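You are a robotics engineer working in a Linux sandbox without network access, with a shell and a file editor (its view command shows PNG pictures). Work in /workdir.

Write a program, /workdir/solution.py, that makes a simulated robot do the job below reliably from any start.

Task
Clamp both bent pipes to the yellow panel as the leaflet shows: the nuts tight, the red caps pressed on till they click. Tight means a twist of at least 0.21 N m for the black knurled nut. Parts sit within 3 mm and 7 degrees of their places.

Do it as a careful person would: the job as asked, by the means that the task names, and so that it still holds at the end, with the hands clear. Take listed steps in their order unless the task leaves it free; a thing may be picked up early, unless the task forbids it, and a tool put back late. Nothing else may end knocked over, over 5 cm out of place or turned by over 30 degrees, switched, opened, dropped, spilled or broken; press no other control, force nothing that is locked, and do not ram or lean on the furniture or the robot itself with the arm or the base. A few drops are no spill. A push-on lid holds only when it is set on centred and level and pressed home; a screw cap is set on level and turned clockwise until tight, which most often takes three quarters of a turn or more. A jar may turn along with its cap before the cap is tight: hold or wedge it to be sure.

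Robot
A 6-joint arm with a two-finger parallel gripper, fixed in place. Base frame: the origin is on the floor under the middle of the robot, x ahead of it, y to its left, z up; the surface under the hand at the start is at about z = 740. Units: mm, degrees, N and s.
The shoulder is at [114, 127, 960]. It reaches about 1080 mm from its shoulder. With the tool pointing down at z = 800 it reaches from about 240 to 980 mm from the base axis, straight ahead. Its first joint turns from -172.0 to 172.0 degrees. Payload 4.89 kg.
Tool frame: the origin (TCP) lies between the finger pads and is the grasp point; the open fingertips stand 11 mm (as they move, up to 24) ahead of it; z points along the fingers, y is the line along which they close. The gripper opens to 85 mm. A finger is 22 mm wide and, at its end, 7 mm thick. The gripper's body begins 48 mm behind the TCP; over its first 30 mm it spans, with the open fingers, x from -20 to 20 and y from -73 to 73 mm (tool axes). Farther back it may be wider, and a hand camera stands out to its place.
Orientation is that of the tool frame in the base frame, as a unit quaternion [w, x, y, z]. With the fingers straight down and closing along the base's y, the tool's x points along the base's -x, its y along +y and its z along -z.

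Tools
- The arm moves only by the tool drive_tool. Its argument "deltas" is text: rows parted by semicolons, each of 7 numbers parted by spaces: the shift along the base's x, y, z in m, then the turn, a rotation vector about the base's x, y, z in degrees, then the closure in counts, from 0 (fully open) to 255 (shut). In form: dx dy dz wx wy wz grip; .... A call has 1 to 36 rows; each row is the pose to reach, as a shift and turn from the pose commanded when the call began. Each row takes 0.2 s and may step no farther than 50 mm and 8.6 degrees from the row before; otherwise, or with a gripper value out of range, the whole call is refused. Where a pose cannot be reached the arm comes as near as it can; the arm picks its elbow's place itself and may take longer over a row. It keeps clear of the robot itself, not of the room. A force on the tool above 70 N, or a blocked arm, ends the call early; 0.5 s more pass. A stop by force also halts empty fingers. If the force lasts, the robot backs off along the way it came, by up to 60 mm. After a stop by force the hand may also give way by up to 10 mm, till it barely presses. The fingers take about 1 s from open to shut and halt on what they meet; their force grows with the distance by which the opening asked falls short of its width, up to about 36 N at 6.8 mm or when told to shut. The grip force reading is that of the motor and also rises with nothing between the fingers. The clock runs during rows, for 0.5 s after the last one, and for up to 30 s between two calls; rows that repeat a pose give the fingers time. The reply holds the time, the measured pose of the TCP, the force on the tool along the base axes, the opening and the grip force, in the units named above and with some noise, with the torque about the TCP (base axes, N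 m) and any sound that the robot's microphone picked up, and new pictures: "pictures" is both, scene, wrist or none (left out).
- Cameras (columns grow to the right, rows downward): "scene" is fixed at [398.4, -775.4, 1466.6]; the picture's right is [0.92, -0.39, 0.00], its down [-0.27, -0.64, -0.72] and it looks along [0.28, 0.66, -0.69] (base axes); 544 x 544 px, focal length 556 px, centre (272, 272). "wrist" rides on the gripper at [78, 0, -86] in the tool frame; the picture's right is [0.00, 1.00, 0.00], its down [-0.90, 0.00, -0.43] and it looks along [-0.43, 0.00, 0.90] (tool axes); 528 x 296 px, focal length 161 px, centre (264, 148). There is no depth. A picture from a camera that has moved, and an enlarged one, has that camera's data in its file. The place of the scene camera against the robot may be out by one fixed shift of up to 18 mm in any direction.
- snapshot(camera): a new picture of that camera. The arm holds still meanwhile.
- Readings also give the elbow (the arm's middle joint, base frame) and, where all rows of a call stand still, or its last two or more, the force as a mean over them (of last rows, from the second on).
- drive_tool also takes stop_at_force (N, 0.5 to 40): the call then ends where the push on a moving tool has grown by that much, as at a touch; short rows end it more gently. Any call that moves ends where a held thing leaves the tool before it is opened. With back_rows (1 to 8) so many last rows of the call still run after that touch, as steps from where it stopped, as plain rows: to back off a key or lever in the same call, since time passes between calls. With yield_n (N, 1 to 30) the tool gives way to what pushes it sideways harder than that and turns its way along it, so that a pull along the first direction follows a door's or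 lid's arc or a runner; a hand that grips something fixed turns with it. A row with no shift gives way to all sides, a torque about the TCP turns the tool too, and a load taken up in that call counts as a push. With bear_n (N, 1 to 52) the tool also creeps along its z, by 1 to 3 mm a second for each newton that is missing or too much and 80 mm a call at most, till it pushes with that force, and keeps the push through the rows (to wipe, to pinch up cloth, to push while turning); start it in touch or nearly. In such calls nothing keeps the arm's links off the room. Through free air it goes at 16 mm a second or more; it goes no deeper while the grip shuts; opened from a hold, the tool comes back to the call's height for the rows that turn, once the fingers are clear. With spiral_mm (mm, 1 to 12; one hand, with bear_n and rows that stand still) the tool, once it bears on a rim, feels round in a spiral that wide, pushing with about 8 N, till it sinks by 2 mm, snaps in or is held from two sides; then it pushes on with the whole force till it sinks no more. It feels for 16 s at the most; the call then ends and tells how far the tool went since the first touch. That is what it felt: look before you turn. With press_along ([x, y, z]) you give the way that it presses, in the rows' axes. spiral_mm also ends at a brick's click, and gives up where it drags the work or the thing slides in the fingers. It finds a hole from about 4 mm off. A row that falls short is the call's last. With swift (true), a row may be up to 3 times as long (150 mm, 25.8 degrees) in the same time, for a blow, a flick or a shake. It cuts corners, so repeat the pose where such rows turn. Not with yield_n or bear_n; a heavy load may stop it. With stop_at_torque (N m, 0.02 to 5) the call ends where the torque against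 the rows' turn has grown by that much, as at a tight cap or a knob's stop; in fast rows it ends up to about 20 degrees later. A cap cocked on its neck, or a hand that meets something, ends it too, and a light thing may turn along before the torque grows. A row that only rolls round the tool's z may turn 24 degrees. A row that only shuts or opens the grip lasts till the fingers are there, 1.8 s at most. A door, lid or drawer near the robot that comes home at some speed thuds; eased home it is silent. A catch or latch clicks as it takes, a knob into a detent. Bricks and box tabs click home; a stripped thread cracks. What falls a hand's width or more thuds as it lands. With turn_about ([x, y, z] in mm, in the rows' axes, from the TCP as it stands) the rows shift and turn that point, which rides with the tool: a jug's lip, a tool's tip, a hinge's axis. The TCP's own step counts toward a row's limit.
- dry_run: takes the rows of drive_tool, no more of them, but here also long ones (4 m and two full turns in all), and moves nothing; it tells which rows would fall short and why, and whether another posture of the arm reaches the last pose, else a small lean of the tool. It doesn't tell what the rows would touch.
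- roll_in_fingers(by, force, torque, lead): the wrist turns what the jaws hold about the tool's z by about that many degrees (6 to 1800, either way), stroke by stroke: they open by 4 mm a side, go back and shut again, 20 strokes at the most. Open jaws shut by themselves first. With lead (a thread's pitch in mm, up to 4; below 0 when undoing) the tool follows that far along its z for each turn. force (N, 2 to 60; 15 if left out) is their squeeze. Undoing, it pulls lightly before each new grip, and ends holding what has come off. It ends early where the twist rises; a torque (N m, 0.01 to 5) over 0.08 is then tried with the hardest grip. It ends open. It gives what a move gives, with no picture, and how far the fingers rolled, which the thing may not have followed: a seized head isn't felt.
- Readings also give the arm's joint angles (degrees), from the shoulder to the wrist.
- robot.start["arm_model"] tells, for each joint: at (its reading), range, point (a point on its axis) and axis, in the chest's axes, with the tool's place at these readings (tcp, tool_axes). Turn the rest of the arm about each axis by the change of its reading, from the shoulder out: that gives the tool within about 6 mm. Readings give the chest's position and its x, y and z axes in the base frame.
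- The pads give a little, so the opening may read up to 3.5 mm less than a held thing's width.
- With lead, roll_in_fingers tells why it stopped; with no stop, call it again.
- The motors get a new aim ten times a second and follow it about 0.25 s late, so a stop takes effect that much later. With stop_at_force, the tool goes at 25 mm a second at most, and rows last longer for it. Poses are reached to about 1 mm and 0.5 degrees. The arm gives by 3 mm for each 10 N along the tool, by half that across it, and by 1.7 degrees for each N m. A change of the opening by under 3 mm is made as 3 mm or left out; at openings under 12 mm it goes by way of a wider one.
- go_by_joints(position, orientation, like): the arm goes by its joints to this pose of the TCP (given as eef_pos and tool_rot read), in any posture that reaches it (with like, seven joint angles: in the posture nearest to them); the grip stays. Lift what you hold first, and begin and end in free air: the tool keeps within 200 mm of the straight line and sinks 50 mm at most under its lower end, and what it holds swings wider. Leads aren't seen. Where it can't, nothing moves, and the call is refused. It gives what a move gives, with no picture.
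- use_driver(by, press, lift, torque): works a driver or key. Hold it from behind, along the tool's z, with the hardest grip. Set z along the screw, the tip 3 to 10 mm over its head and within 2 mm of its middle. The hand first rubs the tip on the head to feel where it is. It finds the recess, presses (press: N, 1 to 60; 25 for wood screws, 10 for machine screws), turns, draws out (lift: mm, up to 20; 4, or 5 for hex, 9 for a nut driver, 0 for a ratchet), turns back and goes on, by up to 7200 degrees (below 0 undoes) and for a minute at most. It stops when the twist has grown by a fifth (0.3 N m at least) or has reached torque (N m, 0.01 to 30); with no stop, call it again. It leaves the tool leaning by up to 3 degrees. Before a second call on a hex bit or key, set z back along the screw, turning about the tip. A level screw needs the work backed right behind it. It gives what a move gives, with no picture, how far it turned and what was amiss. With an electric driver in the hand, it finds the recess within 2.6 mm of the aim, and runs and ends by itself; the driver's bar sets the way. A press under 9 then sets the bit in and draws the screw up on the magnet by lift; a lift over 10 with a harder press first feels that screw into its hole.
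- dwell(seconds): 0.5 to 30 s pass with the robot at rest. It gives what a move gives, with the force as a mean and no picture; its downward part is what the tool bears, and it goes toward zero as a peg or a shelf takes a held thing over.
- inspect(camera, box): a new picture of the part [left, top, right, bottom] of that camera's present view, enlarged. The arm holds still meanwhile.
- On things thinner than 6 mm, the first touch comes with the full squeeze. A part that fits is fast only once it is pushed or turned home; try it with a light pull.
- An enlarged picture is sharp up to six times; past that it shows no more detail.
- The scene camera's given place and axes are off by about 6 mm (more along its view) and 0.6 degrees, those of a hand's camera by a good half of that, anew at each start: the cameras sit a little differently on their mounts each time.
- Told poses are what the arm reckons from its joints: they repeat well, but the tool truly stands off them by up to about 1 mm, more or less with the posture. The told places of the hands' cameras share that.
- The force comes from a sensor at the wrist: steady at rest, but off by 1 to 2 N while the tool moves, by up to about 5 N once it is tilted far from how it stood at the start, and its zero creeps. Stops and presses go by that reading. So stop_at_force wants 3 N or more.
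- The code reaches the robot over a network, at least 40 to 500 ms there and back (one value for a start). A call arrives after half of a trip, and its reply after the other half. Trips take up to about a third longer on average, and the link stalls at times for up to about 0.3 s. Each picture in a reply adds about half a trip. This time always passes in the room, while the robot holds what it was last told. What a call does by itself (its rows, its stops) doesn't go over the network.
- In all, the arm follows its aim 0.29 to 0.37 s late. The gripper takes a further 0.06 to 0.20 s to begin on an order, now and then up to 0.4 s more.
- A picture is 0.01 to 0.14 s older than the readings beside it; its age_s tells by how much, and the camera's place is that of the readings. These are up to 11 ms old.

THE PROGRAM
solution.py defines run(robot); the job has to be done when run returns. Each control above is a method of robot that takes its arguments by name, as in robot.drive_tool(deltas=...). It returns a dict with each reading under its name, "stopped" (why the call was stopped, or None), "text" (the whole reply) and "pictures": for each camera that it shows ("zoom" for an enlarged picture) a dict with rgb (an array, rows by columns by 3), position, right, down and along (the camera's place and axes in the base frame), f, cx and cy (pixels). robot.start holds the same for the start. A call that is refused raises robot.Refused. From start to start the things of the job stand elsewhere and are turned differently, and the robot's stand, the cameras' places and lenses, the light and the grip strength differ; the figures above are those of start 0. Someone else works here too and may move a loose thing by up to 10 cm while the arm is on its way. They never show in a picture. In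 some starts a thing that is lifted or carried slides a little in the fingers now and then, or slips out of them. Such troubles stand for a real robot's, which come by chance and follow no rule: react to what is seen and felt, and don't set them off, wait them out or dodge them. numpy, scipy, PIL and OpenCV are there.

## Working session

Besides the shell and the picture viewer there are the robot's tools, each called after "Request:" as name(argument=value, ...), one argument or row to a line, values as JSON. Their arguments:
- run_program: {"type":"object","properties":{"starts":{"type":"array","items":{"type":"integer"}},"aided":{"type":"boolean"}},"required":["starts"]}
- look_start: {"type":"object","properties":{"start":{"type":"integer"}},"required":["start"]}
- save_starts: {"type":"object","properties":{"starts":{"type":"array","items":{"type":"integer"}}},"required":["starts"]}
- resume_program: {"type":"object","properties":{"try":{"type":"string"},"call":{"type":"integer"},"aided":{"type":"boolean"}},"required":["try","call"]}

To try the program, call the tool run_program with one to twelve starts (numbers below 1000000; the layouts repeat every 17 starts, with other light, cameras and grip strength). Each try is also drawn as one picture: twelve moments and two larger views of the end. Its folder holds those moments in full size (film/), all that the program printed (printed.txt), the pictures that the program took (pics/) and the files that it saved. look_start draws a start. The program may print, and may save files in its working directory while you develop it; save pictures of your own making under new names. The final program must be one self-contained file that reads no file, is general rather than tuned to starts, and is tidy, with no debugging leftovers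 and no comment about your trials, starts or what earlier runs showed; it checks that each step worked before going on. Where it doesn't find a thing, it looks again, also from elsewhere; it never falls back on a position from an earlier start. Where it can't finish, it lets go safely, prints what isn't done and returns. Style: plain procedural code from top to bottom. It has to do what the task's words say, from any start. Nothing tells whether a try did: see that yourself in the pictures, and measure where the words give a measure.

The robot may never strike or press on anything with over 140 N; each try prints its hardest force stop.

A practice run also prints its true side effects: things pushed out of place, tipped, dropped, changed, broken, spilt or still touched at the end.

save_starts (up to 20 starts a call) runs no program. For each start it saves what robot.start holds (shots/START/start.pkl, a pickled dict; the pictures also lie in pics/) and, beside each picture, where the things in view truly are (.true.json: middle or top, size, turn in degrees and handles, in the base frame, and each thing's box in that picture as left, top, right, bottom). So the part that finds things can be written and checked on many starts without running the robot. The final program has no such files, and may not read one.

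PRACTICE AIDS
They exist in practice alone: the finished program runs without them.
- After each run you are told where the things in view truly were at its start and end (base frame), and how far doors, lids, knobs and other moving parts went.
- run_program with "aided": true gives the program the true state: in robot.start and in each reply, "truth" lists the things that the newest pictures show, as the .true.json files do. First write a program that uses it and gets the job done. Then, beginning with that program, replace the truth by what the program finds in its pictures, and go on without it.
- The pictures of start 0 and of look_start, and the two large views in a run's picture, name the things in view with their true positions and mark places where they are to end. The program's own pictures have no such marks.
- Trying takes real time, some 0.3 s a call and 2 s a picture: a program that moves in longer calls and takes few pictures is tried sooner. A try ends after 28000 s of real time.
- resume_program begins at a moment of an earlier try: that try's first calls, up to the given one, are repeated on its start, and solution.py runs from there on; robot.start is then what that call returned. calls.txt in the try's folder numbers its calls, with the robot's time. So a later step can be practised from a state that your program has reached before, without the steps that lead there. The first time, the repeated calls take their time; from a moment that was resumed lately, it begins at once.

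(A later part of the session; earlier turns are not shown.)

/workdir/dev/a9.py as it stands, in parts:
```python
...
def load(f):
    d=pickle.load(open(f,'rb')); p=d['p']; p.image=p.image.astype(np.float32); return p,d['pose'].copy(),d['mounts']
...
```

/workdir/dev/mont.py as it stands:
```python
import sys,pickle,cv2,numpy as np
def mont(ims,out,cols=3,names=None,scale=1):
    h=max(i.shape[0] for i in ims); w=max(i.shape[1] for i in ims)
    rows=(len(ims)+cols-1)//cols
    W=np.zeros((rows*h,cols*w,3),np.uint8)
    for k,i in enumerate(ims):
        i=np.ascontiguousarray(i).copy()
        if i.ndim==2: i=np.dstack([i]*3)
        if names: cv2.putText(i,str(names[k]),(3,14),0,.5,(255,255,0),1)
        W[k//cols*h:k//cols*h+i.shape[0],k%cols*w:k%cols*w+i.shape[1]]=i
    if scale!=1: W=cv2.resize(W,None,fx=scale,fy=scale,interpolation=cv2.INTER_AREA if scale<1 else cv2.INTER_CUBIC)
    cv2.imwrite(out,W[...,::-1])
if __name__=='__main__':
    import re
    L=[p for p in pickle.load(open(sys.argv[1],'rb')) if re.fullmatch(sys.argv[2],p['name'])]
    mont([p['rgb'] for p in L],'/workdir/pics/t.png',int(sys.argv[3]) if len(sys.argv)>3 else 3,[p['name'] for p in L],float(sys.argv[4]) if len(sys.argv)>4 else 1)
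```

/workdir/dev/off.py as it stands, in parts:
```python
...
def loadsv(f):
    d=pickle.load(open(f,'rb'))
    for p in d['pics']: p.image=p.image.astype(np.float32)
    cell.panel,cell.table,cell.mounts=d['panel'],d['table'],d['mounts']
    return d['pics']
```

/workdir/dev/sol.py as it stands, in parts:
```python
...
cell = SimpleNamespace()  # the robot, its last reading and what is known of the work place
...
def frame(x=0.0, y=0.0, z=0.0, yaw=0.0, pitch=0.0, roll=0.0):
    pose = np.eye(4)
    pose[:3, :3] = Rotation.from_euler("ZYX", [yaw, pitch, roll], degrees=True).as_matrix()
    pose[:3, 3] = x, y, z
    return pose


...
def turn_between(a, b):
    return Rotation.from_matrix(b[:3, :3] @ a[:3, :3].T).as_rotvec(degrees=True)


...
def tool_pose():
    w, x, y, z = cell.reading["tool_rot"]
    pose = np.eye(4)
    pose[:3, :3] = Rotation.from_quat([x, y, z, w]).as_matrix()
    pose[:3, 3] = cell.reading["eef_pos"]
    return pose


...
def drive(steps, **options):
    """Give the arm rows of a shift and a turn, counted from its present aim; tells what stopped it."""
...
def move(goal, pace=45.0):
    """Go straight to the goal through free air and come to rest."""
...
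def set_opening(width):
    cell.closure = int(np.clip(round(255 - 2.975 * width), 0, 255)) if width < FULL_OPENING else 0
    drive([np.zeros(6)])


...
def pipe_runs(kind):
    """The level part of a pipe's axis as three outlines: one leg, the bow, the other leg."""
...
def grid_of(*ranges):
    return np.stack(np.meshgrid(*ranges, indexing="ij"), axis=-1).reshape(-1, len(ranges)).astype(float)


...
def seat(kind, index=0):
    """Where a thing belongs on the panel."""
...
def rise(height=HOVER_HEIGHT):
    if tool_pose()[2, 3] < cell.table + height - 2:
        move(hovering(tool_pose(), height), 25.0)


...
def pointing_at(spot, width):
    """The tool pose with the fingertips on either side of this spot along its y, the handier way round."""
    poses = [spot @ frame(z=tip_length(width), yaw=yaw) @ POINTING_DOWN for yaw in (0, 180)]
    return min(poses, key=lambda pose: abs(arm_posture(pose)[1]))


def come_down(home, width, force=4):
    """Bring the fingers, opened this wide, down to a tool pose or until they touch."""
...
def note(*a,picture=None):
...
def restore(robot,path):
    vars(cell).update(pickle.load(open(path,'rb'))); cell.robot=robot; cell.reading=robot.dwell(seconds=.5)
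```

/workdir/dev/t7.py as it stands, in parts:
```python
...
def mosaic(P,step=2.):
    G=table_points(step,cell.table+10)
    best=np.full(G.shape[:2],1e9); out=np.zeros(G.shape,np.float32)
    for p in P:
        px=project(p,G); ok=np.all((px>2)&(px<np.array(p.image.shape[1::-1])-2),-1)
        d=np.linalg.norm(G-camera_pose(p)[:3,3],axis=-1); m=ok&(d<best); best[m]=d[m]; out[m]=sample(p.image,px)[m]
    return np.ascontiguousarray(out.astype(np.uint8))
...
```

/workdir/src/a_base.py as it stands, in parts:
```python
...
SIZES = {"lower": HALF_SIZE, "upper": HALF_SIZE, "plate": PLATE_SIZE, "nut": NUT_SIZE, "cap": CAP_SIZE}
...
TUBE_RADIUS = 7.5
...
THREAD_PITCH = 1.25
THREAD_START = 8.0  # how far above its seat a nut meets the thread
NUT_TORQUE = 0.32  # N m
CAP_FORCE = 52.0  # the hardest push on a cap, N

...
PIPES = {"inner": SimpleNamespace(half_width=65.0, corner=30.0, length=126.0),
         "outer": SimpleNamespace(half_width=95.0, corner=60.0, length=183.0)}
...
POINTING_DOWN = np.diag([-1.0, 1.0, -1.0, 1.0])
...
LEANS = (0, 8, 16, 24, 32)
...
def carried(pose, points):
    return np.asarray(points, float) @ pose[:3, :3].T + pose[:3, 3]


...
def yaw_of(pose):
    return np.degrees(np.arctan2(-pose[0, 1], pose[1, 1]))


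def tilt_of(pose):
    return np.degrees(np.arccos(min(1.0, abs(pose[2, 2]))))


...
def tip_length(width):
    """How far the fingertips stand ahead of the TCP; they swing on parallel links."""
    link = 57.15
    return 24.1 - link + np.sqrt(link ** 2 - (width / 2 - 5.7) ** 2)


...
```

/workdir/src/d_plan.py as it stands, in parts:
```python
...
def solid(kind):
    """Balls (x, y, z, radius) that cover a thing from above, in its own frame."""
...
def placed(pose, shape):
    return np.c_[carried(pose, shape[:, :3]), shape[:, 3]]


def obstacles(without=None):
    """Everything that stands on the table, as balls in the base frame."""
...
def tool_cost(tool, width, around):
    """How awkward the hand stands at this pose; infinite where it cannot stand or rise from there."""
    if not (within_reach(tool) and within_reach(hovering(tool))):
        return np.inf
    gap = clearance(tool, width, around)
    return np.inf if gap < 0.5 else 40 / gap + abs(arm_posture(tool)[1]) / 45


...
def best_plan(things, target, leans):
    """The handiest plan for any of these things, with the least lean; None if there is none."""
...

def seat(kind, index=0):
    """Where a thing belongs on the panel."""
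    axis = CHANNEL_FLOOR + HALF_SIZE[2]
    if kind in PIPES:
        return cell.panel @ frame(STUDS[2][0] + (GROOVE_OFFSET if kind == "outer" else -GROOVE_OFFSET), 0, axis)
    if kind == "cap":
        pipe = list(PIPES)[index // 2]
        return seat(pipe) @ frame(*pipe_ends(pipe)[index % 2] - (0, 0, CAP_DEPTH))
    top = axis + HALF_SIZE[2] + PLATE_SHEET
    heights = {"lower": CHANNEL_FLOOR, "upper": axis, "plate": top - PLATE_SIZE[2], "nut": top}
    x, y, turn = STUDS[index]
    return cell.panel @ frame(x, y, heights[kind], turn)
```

```bash
cd /workdir && for s in 35 37 38; do echo "#### $s"; cut -c1-210 runs/039_start$s/printed.txt | grep -v "look \|mouth\|== STEP\|rolled\|twist\|nut height" | head -75; done
```

```text
#### 35
  47.9 found ['cap', 'cap', 'cap', 'cap', 'inner', 'lower', 'lower', 'lower', 'nut', 'nut', 'nut', 'outer', 'plate', 'plate', 'plate', 'upper', 'upper', 'upper'] [ 667.75 -177.12  751.76] 0.08 
  70.3 gripped lower 30.00 lean 0.00 30.10 26.60 [0.1, 0.0, 0.0] [569.22 144.28 770.1 ] 
  78.0 in hand lower 0.97 [-0.21  0.15  0.26] [-0.04 -0.5   0.06] 30.10 [n002]
  83.2 down lower [ 0.21 -0.06 -0.36] entry 50.50 [-0.5, -0.2, 1.2] 
  84.5 work in True 0.00 -0.5 end -0.5 
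  91.0 sits lower 2 0.72 [-0.35 -0.18  1.81] 0.23 [n003]
 113.8 RESEAT lower 2 -0.59 
 117.7 sits lower 2 0.82 [ 0.63 -0.04 -0.22] 0.05 [n004]
 131.9 gripped lower 56.00 lean 0.00 56.00 26.60 [0.4, 1.0, 2.9] [557.53 265.71 764.33] 
 139.6 in hand lower 0.88 [-0.31 -0.55 -0.18] [-0.02 -0.02  0.03] 56.00 [n006]
 144.8 down lower [ 0.38 -0.02  0.18] entry 50.50 [0.4, 0.5, 0.6] 
 146.0 work in True 0.00 0.1 end 0.1 
 155.0 sits lower 0 0.79 [-0.04 -0.36  0.04] 0.05 [n007]
 167.5 gripped lower 30.00 lean 0.00 30.10 26.80 [0.3, 1.1, 0.9] [493.47 122.85 770.1 ] 
 175.4 in hand lower 0.98 [0.09 0.11 0.05] [ 0.05 -0.41 -0.1 ] 30.10 [n009]
 180.6 down lower [ 0.05  0.08 -0.35] entry 50.50 [-0.1, 0.6, 0.6] 
 181.9 work in True 0.00 -0.4 end -0.4 
 190.3 sits lower 1 0.80 [-0.02 -0.36 -0.26] 0.14 [n010]
 219.1 gripped outer 15.00 lean 0.00 15.00 26.50 [0.1, 1.2, 0.8] [845.4  208.59 797.33] 
 237.4 in hand outer 0.51 [ 2.26 -0.2  -2.  ] [ 2.43 -1.01 -2.05] 15.00 [n014]
 240.6 pipe down [-0.54 -0.12  7.  ] [0.1, 0.5, -1.4] 14.70 
 254.2 pipe lies outer [0.83 7.   0.04] [-0.02  1.99  2.19] 
 273.8 gripped outer 15.00 lean 1.97 15.00 26.50 [-0.9, 0.5, 1.2] [ 576.83 -271.94  828.45] 
 282.4 in hand outer 0.78 [-0.51 -0.06  0.46] [ 1.56 -0.7   0.54] 15.00 [n020]
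 285.7 pipe down [ 0.15 -0.38  3.31] [-0.2, 1.1, -2.5] 15.00 
 297.9 pipe lies outer [ 1.04 -1.94  0.  ] [ 0.14  0.37 -0.54] 
 324.4 work in True -10.80 4.1 4.5 5.3 R 5.3 5.3 5.3 5.2 5.2 4.9 4.3 3.7 2.7 1.6 -0.4 end -0.4 
 377.3 work in False 7.20 4.7 4.7 4.9 4.9 4.6 3.8 3.7 2.6 1.5 1.5 R 1.5 1.5 1.4 1.5 3.5 R 3.6 3.6 3.6 3.3 1.8 R 2.0 2.0 2.1 3.4 R 3.4 3.3 3.3 3.2 R 3.2 3.3 3.3 end 3.3 
 408.6 work in True 2.40 3.8 3.8 3.8 3.7 2.9 2.9 1.9 2.2 2.9 R 2.9 2.8 2.7 2.7 2.2 0.8 end 0.8 
 439.9 work in True -1.20 4.4 4.2 3.8 2.8 2.0 2.3 3.1 R 3.2 3.2 3.3 3.4 2.4 1.7 0.3 end 0.3 
 463.3 work in True 6.00 2.7 2.8 2.5 2.4 1.5 0.6 end 0.6 
 476.9 work in True 0.00 -0.2 end -0.2 
 491.7 work in True 0.00 -0.4 end -0.4 
 516.8 gripped inner 15.00 lean 0.00 14.70 26.40 [-0.5, 0.6, 0.7] [ 678.57 -497.52  801.33] 
 527.9 in hand inner 0.56 [ 0.01 -0.03  1.37] [0.31 1.59 0.89] 14.70 [n026]
 531.2 pipe down [-0.01 -0.21  3.7 ] [-0.1, 0.8, -1.3] 14.70 
 542.4 pipe lies inner [-1.11 -0.6   0.03] [ 0.07  1.79 -0.21] 
 551.8 work in True 0.00 -0.1 end -0.1 
 567.8 work in True 1.20 0.8 0.4 end 0.4 
 581.1 work in True 0.00 -0.3 end -0.3 
 594.4 work in True 0.00 -0.4 end -0.4 
 613.2 gripped upper 56.00 lean 0.00 56.00 26.50 [0.0, 0.6, 0.5] [498.22  28.26 763.33] 
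 620.6 in hand upper 0.90 [0.11 0.23 0.01] [ 0.04  0.18 -0.09] 56.00 [n030]
 625.0 down upper [-0.    0.32  2.09] entry 33.20 [-0.6, 0.5, 0.9] 
 645.4 work in True -2.40 1.9 2.5 R 2.5 2.5 1.1 1.1 1.1 R 1.2 1.2 1.2 1.2 1.8 R 1.5 1.6 -0.0 end -0.0 
 654.1 sits upper 2 0.88 [-0.38 -0.4   0.4 ] -0.80 [n031]
 667.1 gripped upper 56.00 lean 0.00 56.00 26.40 [-0.1, 0.0, 0.0] [487.38 -53.94 763.33] 
 675.0 in hand upper 0.94 [-0.44  0.43  0.11] [ 0.09  0.08 -0.09] 56.00 [n033]
 679.4 down upper [ 0.18 -0.23  1.89] entry 33.20 [-0.6, 0.2, 1.1] 
 701.1 work in True 3.60 1.1 0.7 1.7 R 1.6 1.5 1.0 1.3 1.9 R 1.8 1.6 1.5 1.5 1.5 1.9 1.8 R 0.7 end 0.5 
 709.1 sits upper 0 0.86 [0.33 0.67 0.76] -1.04 [n034]
 720.9 gripped upper 30.00 lean 0.00 30.10 26.80 [0.1, 0.9, 0.3] [ 502.55 -102.25  772.1 ] 
 728.7 in hand upper 1.00 [-0.47 -0.01 -0.21] [-0.01 -0.64  0.15] 30.10 [n036]
 733.1 down upper [0.37 0.23 2.01] entry 33.20 [0.0, 0.8, 0.7] 
 734.4 work in True 0.00 0.3 end 0.3 
 742.8 sits upper 1 0.88 [ 0.17 -0.65  0.43] -0.84 [n037]
 747.8 sits upper 2 0.85 [-0.29 -0.12  0.68] -0.88 [n038]
 760.1 gripped plate 36.00 lean 0.00 36.00 26.90 [-0.3, -0.2, 0.6] [ 463.12 -160.18  764.52] 
 767.1 in hand plate 1.00 [-0.25  0.27 -0.57] [0.03 0.2  0.01] 36.00 [n040]
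 771.3 down plate [ 0.56 -0.05  0.38] entry 15.90 [-0.8, -0.1, 0.9] 
 772.5 work in True 0.00 0.2 end 0.2 
 781.0 sits plate 2 0.86 [ 0.42  0.2  -0.24] 0.20 [n041]
 784.4 sits upper 0 0.82 [0.21 0.73 0.64] -0.97 [n042]
 797.2 gripped plate 56.00 lean 0.00 56.00 26.40 [-0.6, 0.8, 0.2] [ 499.8  -256.71  761.33] 
 804.0 in hand plate 0.98 [-0.16 -0.08 -0.19] [ 0.02  0.19 -0.05] 56.00 [n044]
 807.9 down plate [0.27 0.12 5.59] entry 15.90 [-0.4, 0.4, -0.1] 
 813.0 sits plate 0 0.78 [-0.1  -0.09  0.31] -0.56 [n045]
 816.6 sits upper 1 0.92 [-0.04 -0.33  0.59] -0.85 [n046]
 829.1 gripped plate 56.00 lean 0.00 56.00 26.60 [-0.5, 0.6, 0.4] [ 478.28 -344.74  761.33] 
 835.8 in hand plate 0.87 [-0.95  0.33 -0.44] [-0.08 -0.06  0.07] 56.00 [n048]
 839.6 down plate [0.81 0.23 4.64] entry 15.90 [0.4, 0.7, 0.0] 
 844.5 sits plate 1 0.61 [ 0.52 -0.4   1.03] -1.77 [n049]
 847.9 sits plate 2 0.85 [ 0.27  0.06 -0.14] 0.12 [n050]
 861.6 gripped nut 30.00 lean 0.00 29.70 26.60 [0.4, 0.7, 0.6] [ 510.43 -569.51  767.6 ] 
 869.7 in hand nut 0.78 [-0.23  1.17 -0.09] [ 0.03  0.77 -0.  ] 29.70 [n052]
#### 37
  48.6 found ['cap', 'cap', 'cap', 'cap', 'inner', 'lower', 'lower', 'lower', 'nut', 'nut', 'nut', 'outer', 'plate', 'plate', 'plate', 'upper', 'upper', 'upper'] [768.31 -78.13 752.33] 0.09 
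  70.2 gripped lower 30.00 lean 0.00 0.00 14.10 [0.6, 0.1, -0.3] [608.53 417.13 770.66] 
  71.8 FETCH FAILED lower 3 True 
  71.8 PUT BACK False 
 115.0 gripped lower 30.00 lean 0.00 29.90 26.90 [0.1, 0.6, 0.1] [590.12 357.52 770.66] 
 123.3 in hand lower 0.97 [-0.77 -0.25  0.7 ] [-0.04 -0.17  0.06] 29.90 [n003]
 128.3 down lower [-0.05  0.09 -0.7 ] entry 50.50 [0.1, 0.4, 3.8] 
 129.5 work in True 0.00 -0.7 end -0.7 
 137.6 sits lower 2 0.70 [-1.09  0.03  2.46] -0.05 [n004]
 159.8 RESEAT lower 2 -0.36 
 163.5 sits lower 2 0.89 [ 0.24  0.16 -0.16] 0.03 [n005]
 180.5 gripped lower 56.00 lean 0.00 56.10 26.50 [-0.3, 0.9, -0.1] [567.51 188.11 764.9 ] 
 188.2 in hand lower 0.76 [ 0.02 -0.07  0.31] [ 0.    0.28 -0.08] 56.10 [n007]
 193.5 down lower [-0.03 -0.33 -0.31] entry 50.50 [0.5, 0.2, 0.6] 
 194.7 work in True 0.00 -0.3 end -0.3 
 201.6 sits lower 0 0.79 [-0.32  0.35 -0.32] -0.22 [n008]
 214.4 gripped lower 56.00 lean 0.00 56.10 26.80 [0.2, -0.2, -0.1] [620.39 259.64 764.9 ] 
 223.8 in hand lower 0.79 [-0.17 -0.04  0.72] [ 0.    0.36 -0.05] 56.10 [n010]
 228.9 down lower [ 0.19 -0.13 -0.52] entry 50.50 [0.1, 0.4, 0.4] 
 230.2 work in True 0.00 -0.5 end -0.5 
 238.3 sits lower 1 0.72 [-0.04 -0.23 -0.12] 0.13 [n011]
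 260.3 gripped outer 15.00 lean 0.00 15.30 26.60 [-0.2, 0.9, 1.3] [793.64 143.97 797.9 ] 
 272.8 in hand outer 0.71 [ 1.55 -0.29  0.98] [ 1.53 -1.09 -0.05] 15.30 [n015]
 276.1 pipe down [-0.45  0.23  5.6 ] [0.6, 0.4, -1.4] 15.00 
 289.7 pipe lies outer [0.63 4.65 0.03] [0.08 1.63 1.43] 
 308.9 gripped outer 15.00 lean 1.62 15.30 27.40 [0.2, 1.2, 0.6] [ 675.3  -172.99  827.73] 
 317.3 in hand outer 0.80 [0.26 0.01 0.15] [ 1.22 -0.87  0.62] 15.30 [n021]
 320.7 pipe down [ 0.58 -0.62  2.24] [0.4, 0.4, -0.9] 15.30 
 332.6 pipe lies outer [ 0.68 -1.83  0.  ] [ 0.02  0.47 -0.17] 
 352.2 work in True -7.20 1.9 3.3 R 3.6 3.7 3.5 3.0 2.3 1.8 0.2 end 0.2 
 366.8 work in True 0.00 -0.1 end -0.1 
 380.3 work in True 0.00 -0.1 end -0.1 
 407.3 gripped inner 15.00 lean 0.00 15.00 26.50 [-0.1, 0.9, 0.3] [ 906.84 -270.28  801.9 ] 
 423.2 in hand inner 0.65 [ 0.57 -0.   -0.74] [-0.77  0.16  1.53] 15.00 [n027]
 426.6 pipe down [0.35 0.21 2.8 ] [0.2, 1.1, -0.3] 15.00 
 439.8 pipe lies inner [ 0.49 -3.16  0.  ] [ 0.02  0.04 -1.31] 
 487.2 work in True 2.40 6.2 6.2 6.1 6.1 6.1 6.2 6.0 6.0 6.0 6.2 R 6.1 6.2 6.2 6.3 6.1 6.2 5.6 5.1 5.1 4.8 3.3 3.2 3.2 4.2 R 4.1 3.8 3.7 3.5 1.9 1.5 1.2 end 1.2 
 533.0 work in True 1.20 3.0 3.0 3.0 3.3 4.5 R 4.5 4.4 4.4 4.4 4.3 4.1 3.3 3.2 2.1 1.6 1.1 3.8 R 3.6 3.7 3.6 3.3 3.0 2.0 1.4 1.3 0.5 end 0.5 
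 547.2 work in True 1.20 0.6 0.5 end 0.5 
 599.0 work in False -9.60 4.3 4.7 5.1 R 5.2 5.2 5.2 5.1 5.4 4.6 4.1 4.1 3.3 3.2 1.8 R 1.5 1.4 2.3 R 2.9 R 3.1 3.8 R 3.9 3.9 3.9 2.6 R 2.6 2.7 3.9 R 4.4 4.3 4.3 R 4.2 end 4.2 
 613.5 work in True 0.00 0.0 end 0.0 
 626.4 work in True 0.00 0.1 end 0.1 
 657.3 work in True -10.80 4.1 4.5 5.1 R 5.1 5.1 5.1 5.1 4.8 3.9 3.2 3.1 2.0 1.1 -0.1 end -0.1 
 671.9 work in True 0.00 -0.1 end -0.1 
 685.0 work in True 0.00 -0.2 end -0.2 
 707.2 gripped upper 56.00 lean 0.00 56.10 26.40 [1.0, 0.4, 2.1] [594.05 131.38 763.9 ] 
 718.2 in hand upper 0.90 [ 0.1  -0.3   0.68] [ 0.05 -0.09 -0.07] 56.10 [n031]
 722.6 down upper [0.37 0.48 0.92] entry 33.20 [0.6, 0.3, 2.6] 
 735.1 work in True -0.00 0.6 0.8 0.8 0.8 1.1 R 1.1 1.1 1.1 0.7 end 0.7 
 743.0 sits upper 2 0.88 [ 1.57 -0.4   2.13] 0.13 [n032]
 762.9 RESEAT upper 2 1.54 
 778.7 work in True 2.40 1.0 1.0 -1.9 end -1.8 
 787.2 sits upper 2 0.85 [1.56 0.03 0.08] 0.02 [n033]
 800.2 gripped upper 56.00 lean 0.00 56.10 26.80 [0.2, 0.7, 4.3] [571.89  71.42 763.9 ] 
 807.5 in hand upper 0.94 [-0.48 -0.06  0.83] [-0.03  0.2   0.05] 56.10 [n035]
 810.6 down upper [-0.5  -0.13 32.27] entry 33.20 [0.7, 0.9, 2.1] 
 818.2 spiral [ 2.2  -0.73  2.37] [1.0, 0.5, 1.9] stopped in row 2: it sank and bears again, or is held from two sides; the commanded pose is now the measured one stopped in row 2: it sank and bears again, or i
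 825.7 work in True 3.60 2.4 2.4 2.4 -0.7 end -0.7 
 834.2 sits upper 0 0.45 [0.41 0.77 0.71] -0.06 [n036]
 853.7 RESEAT upper 0 0.14 
 857.4 sits upper 0 0.45 [0.48 0.94 0.58] -0.01 [n037]
 877.1 RESEAT upper 0 -0.06 
 880.8 sits upper 0 0.36 [ 0.02 -0.66  0.75] -0.15 [n038]
 900.5 RESEAT upper 0 -0.06 
 904.2 sits upper 0 0.43 [-0.01  0.58  0.74] -0.16 [n039]
 924.0 RESEAT upper 0 -0.06 
 927.7 sits upper 0 0.42 [0.07 0.86 0.76] 0.07 [n040]
Stopped: a upper clamp half does not go down on its seat.
Not done: upper clamp half, upper clamp half, cover plate, cover plate, cover plate, nut, nut, nut, nut, nut, cap, cap, cap, cap.
 927.7 PUT BACK False 
#### 38
  43.7 found ['cap', 'cap', 'cap', 'cap', 'inner', 'lower', 'lower', 'lower', 'nut', 'nut', 'nut', 'outer', 'plate', 'plate', 'plate', 'upper', 'upper', 'upper'] [717.04 -77.55 752.03] -0.01 
  65.3 gripped lower 56.00 lean 0.00 56.10 35.80 [0.0, 0.1, 0.5] [635.81 401.05 764.6 ] 
  73.2 in hand lower 0.90 [-0.39 -0.16  0.09] [-0.01  0.17 -0.04] 56.10 [n002]
  78.2 down lower [0.   0.13 0.11] entry 50.50 [0.2, -0.4, 1.1] 
  79.3 work in True 0.00 0.0 end 0.0 
  87.0 sits lower 2 0.72 [0.07 0.21 0.08] 0.15 [n003]
 100.7 gripped lower 56.00 lean 0.00 56.10 35.70 [-0.1, 0.3, 0.6] [568.26 310.1  764.6 ] 
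 107.6 in hand lower 0.91 [-0.45 -0.5   0.02] [-0.01 -0.21 -0.03] 56.10 [n005]
 112.4 down lower [-0.31  0.12 -0.03] entry 50.50 [0.3, -0.3, 0.6] 
 113.5 work in True 0.00 -0.0 end -0.0 
 120.8 sits lower 0 0.88 [ 0.25  0.95 -0.21] -0.01 [n006]
 132.8 gripped lower 56.00 lean 0.00 0.00 28.60 [0.0, -0.4, 0.9] [534.77 180.18 764.6 ] 
 134.7 FETCH FAILED lower 1 True 
 134.7 PUT BACK False 
 174.0 gripped lower 56.00 lean 0.00 56.10 35.00 [0.3, 0.2, 1.1] [574.34 231.62 764.6 ] 
 181.3 in hand lower 0.78 [-0.11  0.04  0.17] [0.01 0.08 0.03] 56.10 [n009]
 186.2 down lower [ 0.01 -0.9  -0.17] entry 50.50 [0.4, 0.3, 0.7] 
 187.3 work in True 0.00 -0.2 end -0.2 
 194.7 sits lower 1 0.74 [-0.29  0.09 -0.1 ] -0.01 [n010]
 213.6 gripped outer 15.00 lean 0.00 15.20 35.50 [0.2, -0.4, 0.7] [653.42 290.09 797.6 ] 
 223.2 in hand outer 0.70 [-0.14  0.02  0.9 ] [-1.89  0.11  0.32] 15.20 [n014]
 226.2 pipe down [ 0.25 -0.07  3.2 ] [0.5, 0.7, -0.2] 15.20 
 236.7 pipe lies outer [-1.53 -1.09  0.  ] [ 0.05  0.65 -0.35] 
 246.6 work in True 1.20 1.1 -0.2 end -0.2 
 264.4 work in True 4.80 1.6 1.6 1.5 0.7 0.6 end 0.6 
 276.7 work in True 0.00 -0.2 end -0.2 
 290.1 work in True 0.00 0.0 end 0.0 
 315.8 gripped inner 15.00 lean 0.00 14.90 35.90 [0.9, 0.9, 0.9] [ 849.09 -255.26  801.6 ] 
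 326.6 in hand inner 0.57 [ 0.85 -0.1   0.21] [-1.08  0.37  0.26] 14.90 [n020]
 329.8 pipe down [0.27 0.   0.9 ] [-0.3, -0.4, -0.6] 14.90 
 339.8 pipe lies inner [-1.6   1.19  0.  ] [ 0.05 -0.31  0.26] 
 348.3 work in True 0.00 -0.2 end -0.2 
 361.7 work in True 0.00 -0.2 end -0.2 
 373.6 work in True 0.00 -0.2 end -0.2 
 390.6 gripped upper 56.00 lean 0.00 56.10 35.00 [0.3, -0.4, 0.9] [544.3  117.39 763.6 ] 
 397.4 in hand upper 0.94 [ 0.54 -0.27 -0.24] [-0.12  0.07  0.16] 56.10 [n024]
 401.3 down upper [-0.04  0.01  3.64] entry 33.20 [-0.1, -0.5, 1.6] 
 405.8 work in True 2.40 1.7 1.6 0.3 end 0.3 
 413.1 sits upper 2 0.88 [0.6  0.4  0.05] -0.32 [n025]
 424.5 gripped upper 56.00 lean 0.00 56.10 34.60 [0.3, -0.4, 0.9] [526.84  52.29 763.6 ] 
 431.6 in hand upper 0.94 [ 0.42 -0.7   0.3 ] [-0.1   0.17  0.15] 56.10 [n027]
 435.7 down upper [0.51 0.16 0.1 ] entry 33.20 [0.3, -0.2, 1.9] 
 436.8 work in True 0.00 -0.0 end -0.0 
 444.1 sits upper 0 0.88 [ 0.34 -0.15  0.18] -0.23 [n028]
 454.7 gripped upper 30.00 lean 0.00 30.00 35.60 [0.4, -0.7, 0.7] [558.65 -11.34 772.37] 
 462.5 in hand upper 1.00 [-0.69 -0.14  0.1 ] [ 0.02 -0.36 -0.03] 30.00 [n030]
 466.3 down upper [ 0.25 -0.44  3.7 ] entry 33.20 [0.3, -0.7, 1.6] 
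 471.9 work in True 3.60 3.4 3.4 3.4 -0.0 end -0.0 
 479.4 sits upper 1 0.83 [ 0.77 -0.23  0.  ] -0.12 [n031]
 484.0 sits upper 2 0.83 [ 0.32 -0.49  0.23] -0.39 [n032]
 495.4 gripped plate 36.00 lean 0.00 36.00 36.10 [0.4, -0.7, 0.7] [ 662.81 -343.83  764.79] 
 502.2 in hand plate 0.89 [-0.05 -0.23 -0.31] [ 0.02 -0.09 -0.05] 36.00 [n034]
 505.8 down plate [-0.32 -0.17  0.31] entry 15.90 [0.6, -0.5, 1.0] 
 506.9 work in True 0.00 0.0 end 0.0 
 514.5 sits plate 2 0.85 [-0.92  0.16  0.81] -0.35 [n035]
 517.4 sits upper 0 0.84 [0.39 0.08 0.16] -0.18 [n036]
 529.3 gripped plate 56.00 lean 0.00 56.10 35.60 [1.1, -0.3, 0.9] [ 519.95 -210.78  761.6 ] 
 536.0 in hand plate 0.93 [-0.28 -0.38  0.06] [-0.05  0.37  0.07] 56.10 [n038]
 539.5 down plate [-0.63  0.48  4.34] entry 15.90 [0.6, -0.8, 0.2] 
 543.8 sits plate 0 0.82 [0.69 0.44 0.22] -0.22 [n039]
 546.9 sits upper 1 0.88 [0.49 0.2  0.11] -0.36 [n040]
 559.3 gripped plate 56.00 lean 0.00 56.10 35.40 [0.6, 0.0, 0.6] [532.15 -87.08 761.6 ] 
 566.6 in hand plate 0.69 [ 0.64 -0.3   0.1 ] [-0.07  1.17  0.09] 56.10 [n042]
 570.1 down plate [0.22 0.79 4.29] entry 15.90 [0.5, -0.3, 0.3] 
 574.5 sits plate 1 0.83 [0.43 0.25 0.4 ] 0.01 [n043]
 577.4 sits plate 2 0.83 [-0.6   0.01  0.4 ] -0.55 [n044]
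 590.2 gripped nut 30.00 lean 0.00 30.00 35.90 [0.6, 0.2, 0.2] [ 500.2  -402.45  767.87] 
 597.7 in hand nut 0.77 [ 0.47 -0.04 -0.23] [-0.01 -0.87  0.  ] 30.00 [n046]
 600.6 down nut [-0.08  0.04  7.54] entry 13.90 [1.6, -0.1, 1.0] 
Stopped: a nut does not come tight.
Not done: nut, nut, nut, nut, nut, cap, cap, cap, cap.
 996.5 PUT BACK False 
```

```bash
cd /workdir && ls runs/039_start36/pics | tail -8; ls runs/039_start36/film; python3 - <<'EOF'
import sys,glob,cv2; sys.path.insert(0,'dev')
from mont import mont
fs=sorted(glob.glob('runs/039_start36/pics/*.png'))[-6:]
mont([cv2.imread(f)[...,::-1] for f in fs+glob.glob('runs/039_start36/n007*.jpg')],'pics/t.png',3,[f[-12:] for f in fs]+['n007'])
EOF
```

```text
172_zoom.json
172_zoom.png
174_zoom.json
174_zoom.png
176_zoom.json
176_zoom.png
179_zoom.json
179_zoom.png
00_0s.png
01_21s.png
02_40s.png
03_59s.png
04_78s.png
05_98s.png
06_121s.png
07_146s.png
08_175s.png
09_213s.png
10_252s.png
11_284s.png
```

View /workdir/pics/t.png

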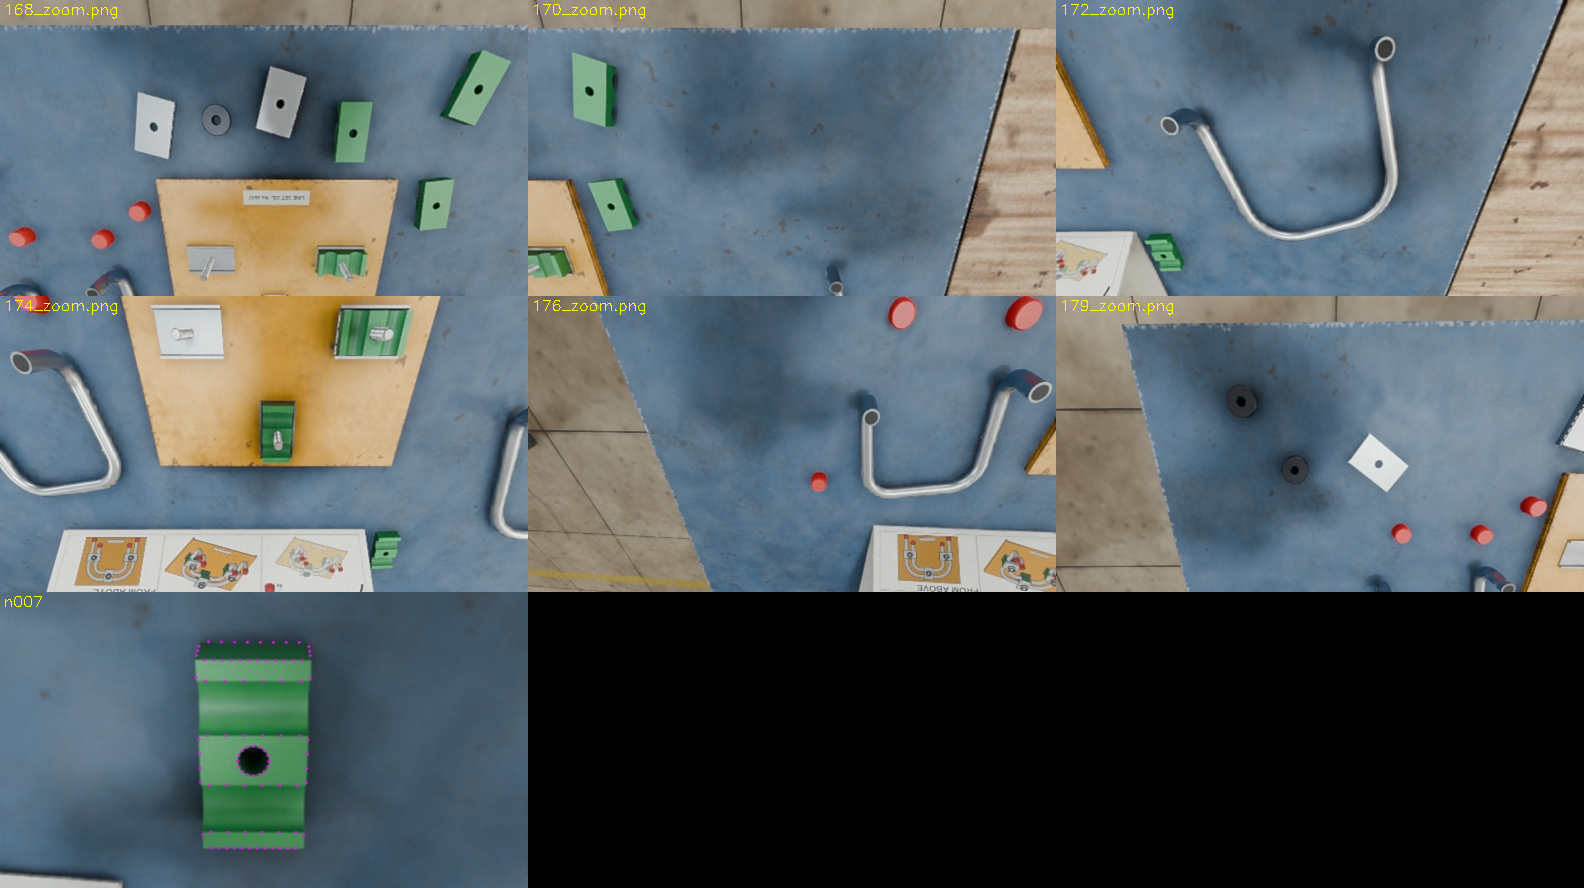

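View /workdir/runs/039_start36/film.png

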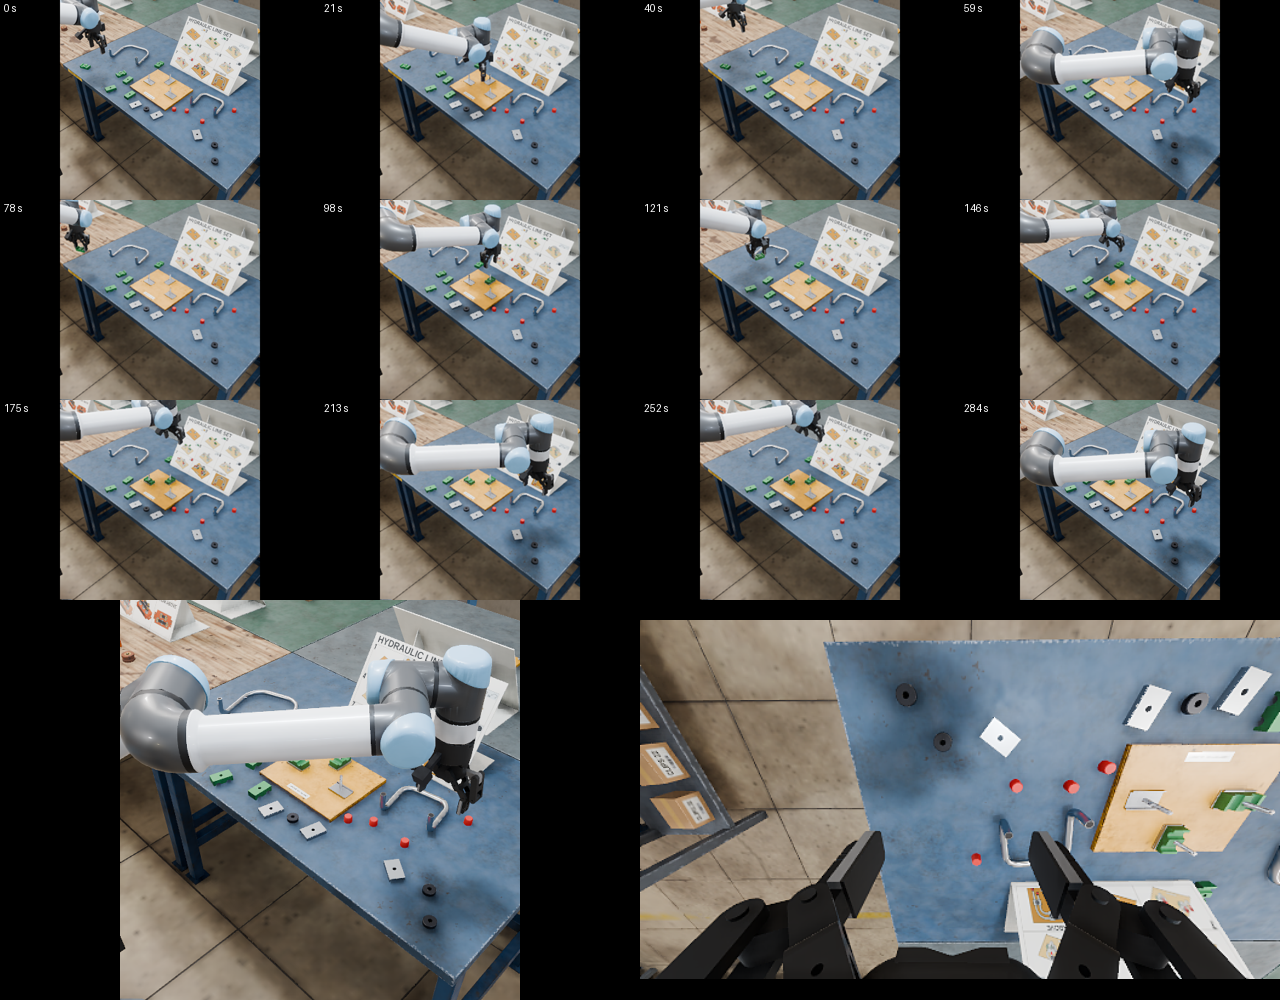

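```bash
cd /workdir && grep -n " 10[789][0-9]\.[0-9] s" runs/039_start35/calls.txt; python3 dev/build.py; cat dev/sol.py > solution.py; cat >> solution.py <<'EOF'
def run(robot):
    restore(robot,'/workdir/runs/039_start35/s09.state'); cell.in_hand=None
    set_opening(42)
    tz=lambda:cell.reading['ft_torque'][2]
    grasp=pointing_at(seat("nut",2)@frame(z=6),30)
    rise()
    T=[]
    for k in range(8): cell.reading=robot.dwell(seconds=.5); T.append(tz())
    note('rest',T)
    for thr in (.05,.1,.15):
      for rate in (.5,2):
        a=tool_pose(); s=drive([[0,0,0,0,0,-rate*r] for r in range(1,21)],stop_at_torque=thr); note('air',thr,rate,turn_between(a,tool_pose())[2],bool(s)); move(a)
    come_down(grasp,42); set_opening(0)
    T=[]
    for k in range(24): drive([[0,0,0,0,0,-1]]); T.append(tz())
    note('steps',T)
    T=[]
    for k in range(6): cell.reading=robot.dwell(seconds=.5); T.append(tz())
    note('relax',T)
    for thr in (.2,.25,.3,.35):
      for rate in (.5,2):
        set_opening(42); move(grasp); set_opening(0); t0=tz()
        a=tool_pose(); s=drive([[0,0,0,0,0,-rate*r] for r in range(1,21)],stop_at_torque=thr); note('nut',thr,rate,turn_between(a,tool_pose())[2],bool(s),t0,tz())
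    set_opening(42); rise()
EOF
```

```text
544:544 1078.9 s roll_in_fingers
545:545 1080.6 s drive_tool
546:546 1082.5 s drive_tool
547:547 1084.0 s drive_tool
548:548 1086.7 s drive_tool
549:549 1088.4 s drive_tool
550:550 1090.4 s drive_tool
551:551 1092.3 s drive_tool
552:552 1093.8 s drive_tool
553:553 1097.5 s drive_tool
554:554 1099.2 s drive_tool
```

Request:
resume_program(
  try="039_start35",
  call=546,
)

```text
start 35: the program ran to its end; ended at 1250 s after 91 calls; force stops 0; side effects: none; picture: runs/040_start35/film.png
truly, at the start (base frame, mm): 
truly, at the end (base frame, mm): green clamp shell middle [655.0, -97.0, 763.0], turned 89.0 degrees; green clamp shell middle [738.0, -177.0, 781.0], turned -1.0 degrees; steel cover plate middle [738.0, -177.0, 786.0], turned 180.0 degrees; green clamp shell middle [655.0, -257.0, 763.0], turned -91.0 degrees; green clamp shell middle [655.0, -97.0, 781.0], turned 89.0 degrees; steel cover plate middle [655.0, -98.0, 787.0], turned -90.0 degrees; green clamp shell middle [738.0, -178.0, 763.0], turned 179.0 degrees; green clamp shell middle [655.0, -257.0, 782.0], turned -93.0 degrees; steel cover plate middle [655.0, -257.0, 788.0], turned -92.0 degrees; large bent pipe middle [662.0, -177.0, 797.0], turned -91.0 degrees; small bent pipe middle [661.0, -177.0, 797.0], turned -91.0 degrees; black knurled nut middle [534.0, -485.0, 748.0], turned -62.0 degrees; black knurled nut middle [738.0, -178.0, 799.0], turned -53.0 degrees; black knurled nut middle [742.0, -562.0, 748.0], turned -72.0 degrees; red pipe cap middle [541.0, -384.0, 749.0], turned -177.0 degrees; red pipe cap middle [538.0, -437.0, 749.0], turned -177.0 degrees
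1094.2 rest [-0.04, -0.04, -0.04, -0.04, -0.04, -0.04, -0.04, -0.04] 
1099.1 air 0.05 0.50 -9.66 False 
1105.6 air 0.05 2 -39.89 False 
1112.8 air 0.10 0.50 -9.66 False 
1119.4 air 0.10 2 -39.96 False 
1126.6 air 0.15 0.50 -9.71 False 
1133.2 air 0.15 2 -39.84 False 
1170.1 steps [0.19, 0.2, 0.19, 0.18, 0.17, 0.15, 0.13, 0.12, 0.1, 0.1, 0.04, 0.07, 0.09, 0.1, 0.13, 0.16, 0.18, 0.21, 0.23, 0.25, 0.27, 0.25, 0.24, 0.23] 
1177.1 relax [0.13, 0.14, 0.04, 0.1, 0.0, 0.07] 
1183.0 nut 0.20 0.50 -0.46 True -0.04 -0.13 
1189.0 nut 0.20 2 -0.69 True -0.01 -0.17 
1194.7 nut 0.25 0.50 -0.69 True -0.01 -0.17 
1203.2 nut 0.25 2 -21.20 True -0.07 -0.12 
1215.0 nut 0.30 0.50 -9.76 False 0.04 0.12 
1224.5 nut 0.30 2 -22.25 True 0.00 -0.09 
1235.5 nut 0.35 0.50 -9.76 False 0.02 0.14 
1246.7 nut 0.35 2 -39.43 False -0.05 0.18
```

```bash
cd /workdir; cat runs/040*/printed.txt | sed 's/np.float64//g'
```

```text
1094.2 rest [-0.04, -0.04, -0.04, -0.04, -0.04, -0.04, -0.04, -0.04] 
1099.1 air 0.05 0.50 -9.66 False 
1105.6 air 0.05 2 -39.89 False 
1112.8 air 0.10 0.50 -9.66 False 
1119.4 air 0.10 2 -39.96 False 
1126.6 air 0.15 0.50 -9.71 False 
1133.2 air 0.15 2 -39.84 False 
1170.1 steps [0.19, 0.2, 0.19, 0.18, 0.17, 0.15, 0.13, 0.12, 0.1, 0.1, 0.04, 0.07, 0.09, 0.1, 0.13, 0.16, 0.18, 0.21, 0.23, 0.25, 0.27, 0.25, 0.24, 0.23] 
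1177.1 relax [0.13, 0.14, 0.04, 0.1, 0.0, 0.07] 
1183.0 nut 0.20 0.50 -0.46 True -0.04 -0.13 
1189.0 nut 0.20 2 -0.69 True -0.01 -0.17 
1194.7 nut 0.25 0.50 -0.69 True -0.01 -0.17 
1203.2 nut 0.25 2 -21.20 True -0.07 -0.12 
1215.0 nut 0.30 0.50 -9.76 False 0.04 0.12 
1224.5 nut 0.30 2 -22.25 True 0.00 -0.09 
1235.5 nut 0.35 0.50 -9.76 False 0.02 0.14 
1246.7 nut 0.35 2 -39.43 False -0.05 0.18 
```

```bash
cd /workdir && python3 - <<'EOF'
def sub(f,a,b,n=1):
    s=open(f).read(); assert a in s,(f,a); open(f,'w').write(s.replace(a,b) if n==0 else s.replace(a,b,n))
def cut(f,a,b,new):
    s=open(f).read(); i=s.index(a); j=s.index(b,i) if b else len(s); open(f,'w').write(s[:i]+new+s[j:])
A='src/a_base.py'; D='src/d_plan.py'; E='src/e_hand.py'; F='src/f_fit.py'; G='src/g_job.py'
sub(A,'''THREAD_START = 8.0  # how far above its seat a nut meets the thread
NUT_TORQUE = 0.32  # N m
''','''TWIST_NEEDED, TWIST_WANTED = 0.23, 0.30  # N m; a weak grip slips on the knurl before the second
''')
sub(D,'''def seat(kind''','''def way_is_free(thing, shift, around):
    """Whether a thing can slide so far over the table without running into another."""
    shape = placed(thing.pose, solid(thing.kind))
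    near = cKDTree(around[:, :2])
    gaps = [near.query(shape[:, :2] + share * shift[:2])[0].min() for share in np.linspace(0, 1, 15)]
    return min(gaps) > min(gaps[0] - 1.5, 18)


def drags(thing, target):
    """Ways to draw a thing with the fingertips to where it can be taken: their pose on it, and the shift."""
    around = obstacles(without=thing)
    if thing.kind in PIPES:
        spots = np.vstack(pipe_runs(thing.kind))[::8, :3] + (0, 0, TUBE_RADIUS)
    else:
        spots = [(0, 0, SIZES[thing.kind][2])]
    touches = [frame(*spot, turn, lean) @ frame(11 * np.sign(lean), 0, tip_length(0)) @ POINTING_DOWN
               for spot in carried(thing.pose, spots) for turn in range(0, 360, 30) for lean in (0, 15, -15, 30, -30, 42, -42)]
    costs = [tool_cost(pose, 0, around) + tilt_of(pose) / 6 for pose in touches]
    touches = [touches[i] for i in np.argsort(costs)[:10] if np.isfinite(costs[i])]
    homeward = np.degrees(np.arctan2(-thing.pose[1, 3], -thing.pose[0, 3]))
    for distance, turn in grid_of((50, 90, 25), (0, 30, -30, 60, -60, 90, -90, 130, -130, 180)) if touches else []:
        shift = frame(yaw=homeward + turn)[:3, 0] * distance
        moved = SimpleNamespace(kind=thing.kind, pose=frame(*shift) @ thing.pose)
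        if on_table(moved) and way_is_free(thing, shift, around) and best_plan([moved], target, LEANS[::2], thing):
            for pose in touches:
                if all(np.isfinite(tool_cost(frame(*share * shift) @ pose, 0, around)) for share in (0.3, 0.6, 1)):
                    yield pose, shift


def seat(kind''')
EOF
cat > dev/a10.py <<'EOF'
from off import *
# extents of the loose things and table in the panel frame
for s in range(17,34):
    d=pickle.load(open(f'sv/{s}.found','rb')); P=np.vstack([placed(t.pose,solid(t.kind))[:,:3] for t in d['loose']])
    print(s,d['panel'][:2,3],'abs',P.min(0)[:2],P.max(0)[:2],'rel',P.min(0)[:2]-d['panel'][:2,3],P.max(0)[:2]-d['panel'][:2,3],'leaf',d['leaflet'][:2,3]-d['panel'][:2,3],round(yaw_of(d['leaflet'])))
EOF
python3 dev/build.py; cd dev; python3 a10.py; python3 - <<'EOF'
from t7 import *
ims=[]
for s in (17,18,19,20,21,22): ims.append(mosaic(loadsv(f'sv/{s}.pkl')[:6])[::-1,::-1])
mont(ims,'../pics/t.png',3,list(range(17,23)))
EOF
```

```text
17 [768.11 -78.42] abs [ 526.33 -511.72] [922.29 424.56] rel [-241.78 -433.29] [154.17 502.99] leaf [185.13 -99.76] -6
18 [ 667.34 -177.39] abs [ 430.7  -630.31] [853.19 292.56] rel [-236.63 -452.92] [185.86 469.95] leaf [209.   -69.99] -6
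19 [ 818.24 -128.03] abs [ 590.41 -634.13] [1027.69  371.81] rel [-227.83 -506.1 ] [209.46 499.85] leaf [206.17 -87.6 ] 0
20 [767.54 -76.96] abs [ 537.74 -603.03] [944.29 441.66] rel [-229.79 -526.06] [176.75 518.63] leaf [185.18 -81.59] 6
21 [718.6  -78.05] abs [ 485.45 -567.16] [908.92 432.57] rel [-233.15 -489.11] [190.33 510.62] leaf [212.05 118.91] -8
22 [ 768.3  -177.52] abs [ 526.74 -670.4 ] [946.12 245.14] rel [-241.56 -492.89] [177.83 422.66] leaf [208.96  56.17] 0
23 [767.77 -77.54] abs [ 525.71 -524.34] [1029.18  475.57] rel [-242.06 -446.8 ] [261.4  553.11] leaf [197.03 -33.85] -1
24 [717.9  -77.12] abs [ 488.37 -526.23] [873.81 388.12] rel [-229.52 -449.11] [155.91 465.24] leaf [151.93 -88.12] 3
25 [ 768.09 -127.6 ] abs [ 539.62 -592.99] [990.42 410.89] rel [-228.47 -465.39] [222.33 538.49] leaf [205.99   8.18] -2
26 [718.41 -77.88] abs [ 500.46 -545.13] [948.89 386.98] rel [-217.95 -467.25] [230.48 464.87] leaf [212.05 -78.88] -3
27 [717.84  22.2 ] abs [ 502.91 -463.17] [908.59 569.88] rel [-214.93 -485.37] [190.76 547.68] leaf [221.05 -33.66] 1
28 [ 819.54 -128.84] abs [ 591.9  -593.36] [1069.26  407.79] rel [-227.64 -464.52] [249.72 536.62] leaf [199.96 -37.23] -7
29 [868.02 -76.66] abs [ 620.75 -556.27] [1046.73  437.86] rel [-247.27 -479.61] [178.71 514.52] leaf [ 227.06 -126.89] 0
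30 [ 817.58 -228.13] abs [ 594.43 -688.96] [1021.43  306.64] rel [-223.16 -460.84] [203.85 534.77] leaf [178.95  74.12] -7
31 [ 667.29 -178.44] abs [ 442.75 -642.14] [857.14 317.75] rel [-224.54 -463.7 ] [189.85 496.19] leaf [170.   -3.8] 7
32 [ 718.21 -177.79] abs [ 487.86 -688.75] [923.29 268.26] rel [-230.35 -510.96] [205.09 446.05] leaf [218.03 -15.54] -2
33 [817.39 -78.12] abs [ 588.27 -527.55] [1014.7   427.96] rel [-229.12 -449.44] [197.31 506.08] leaf [208.99  14.08] -4
```

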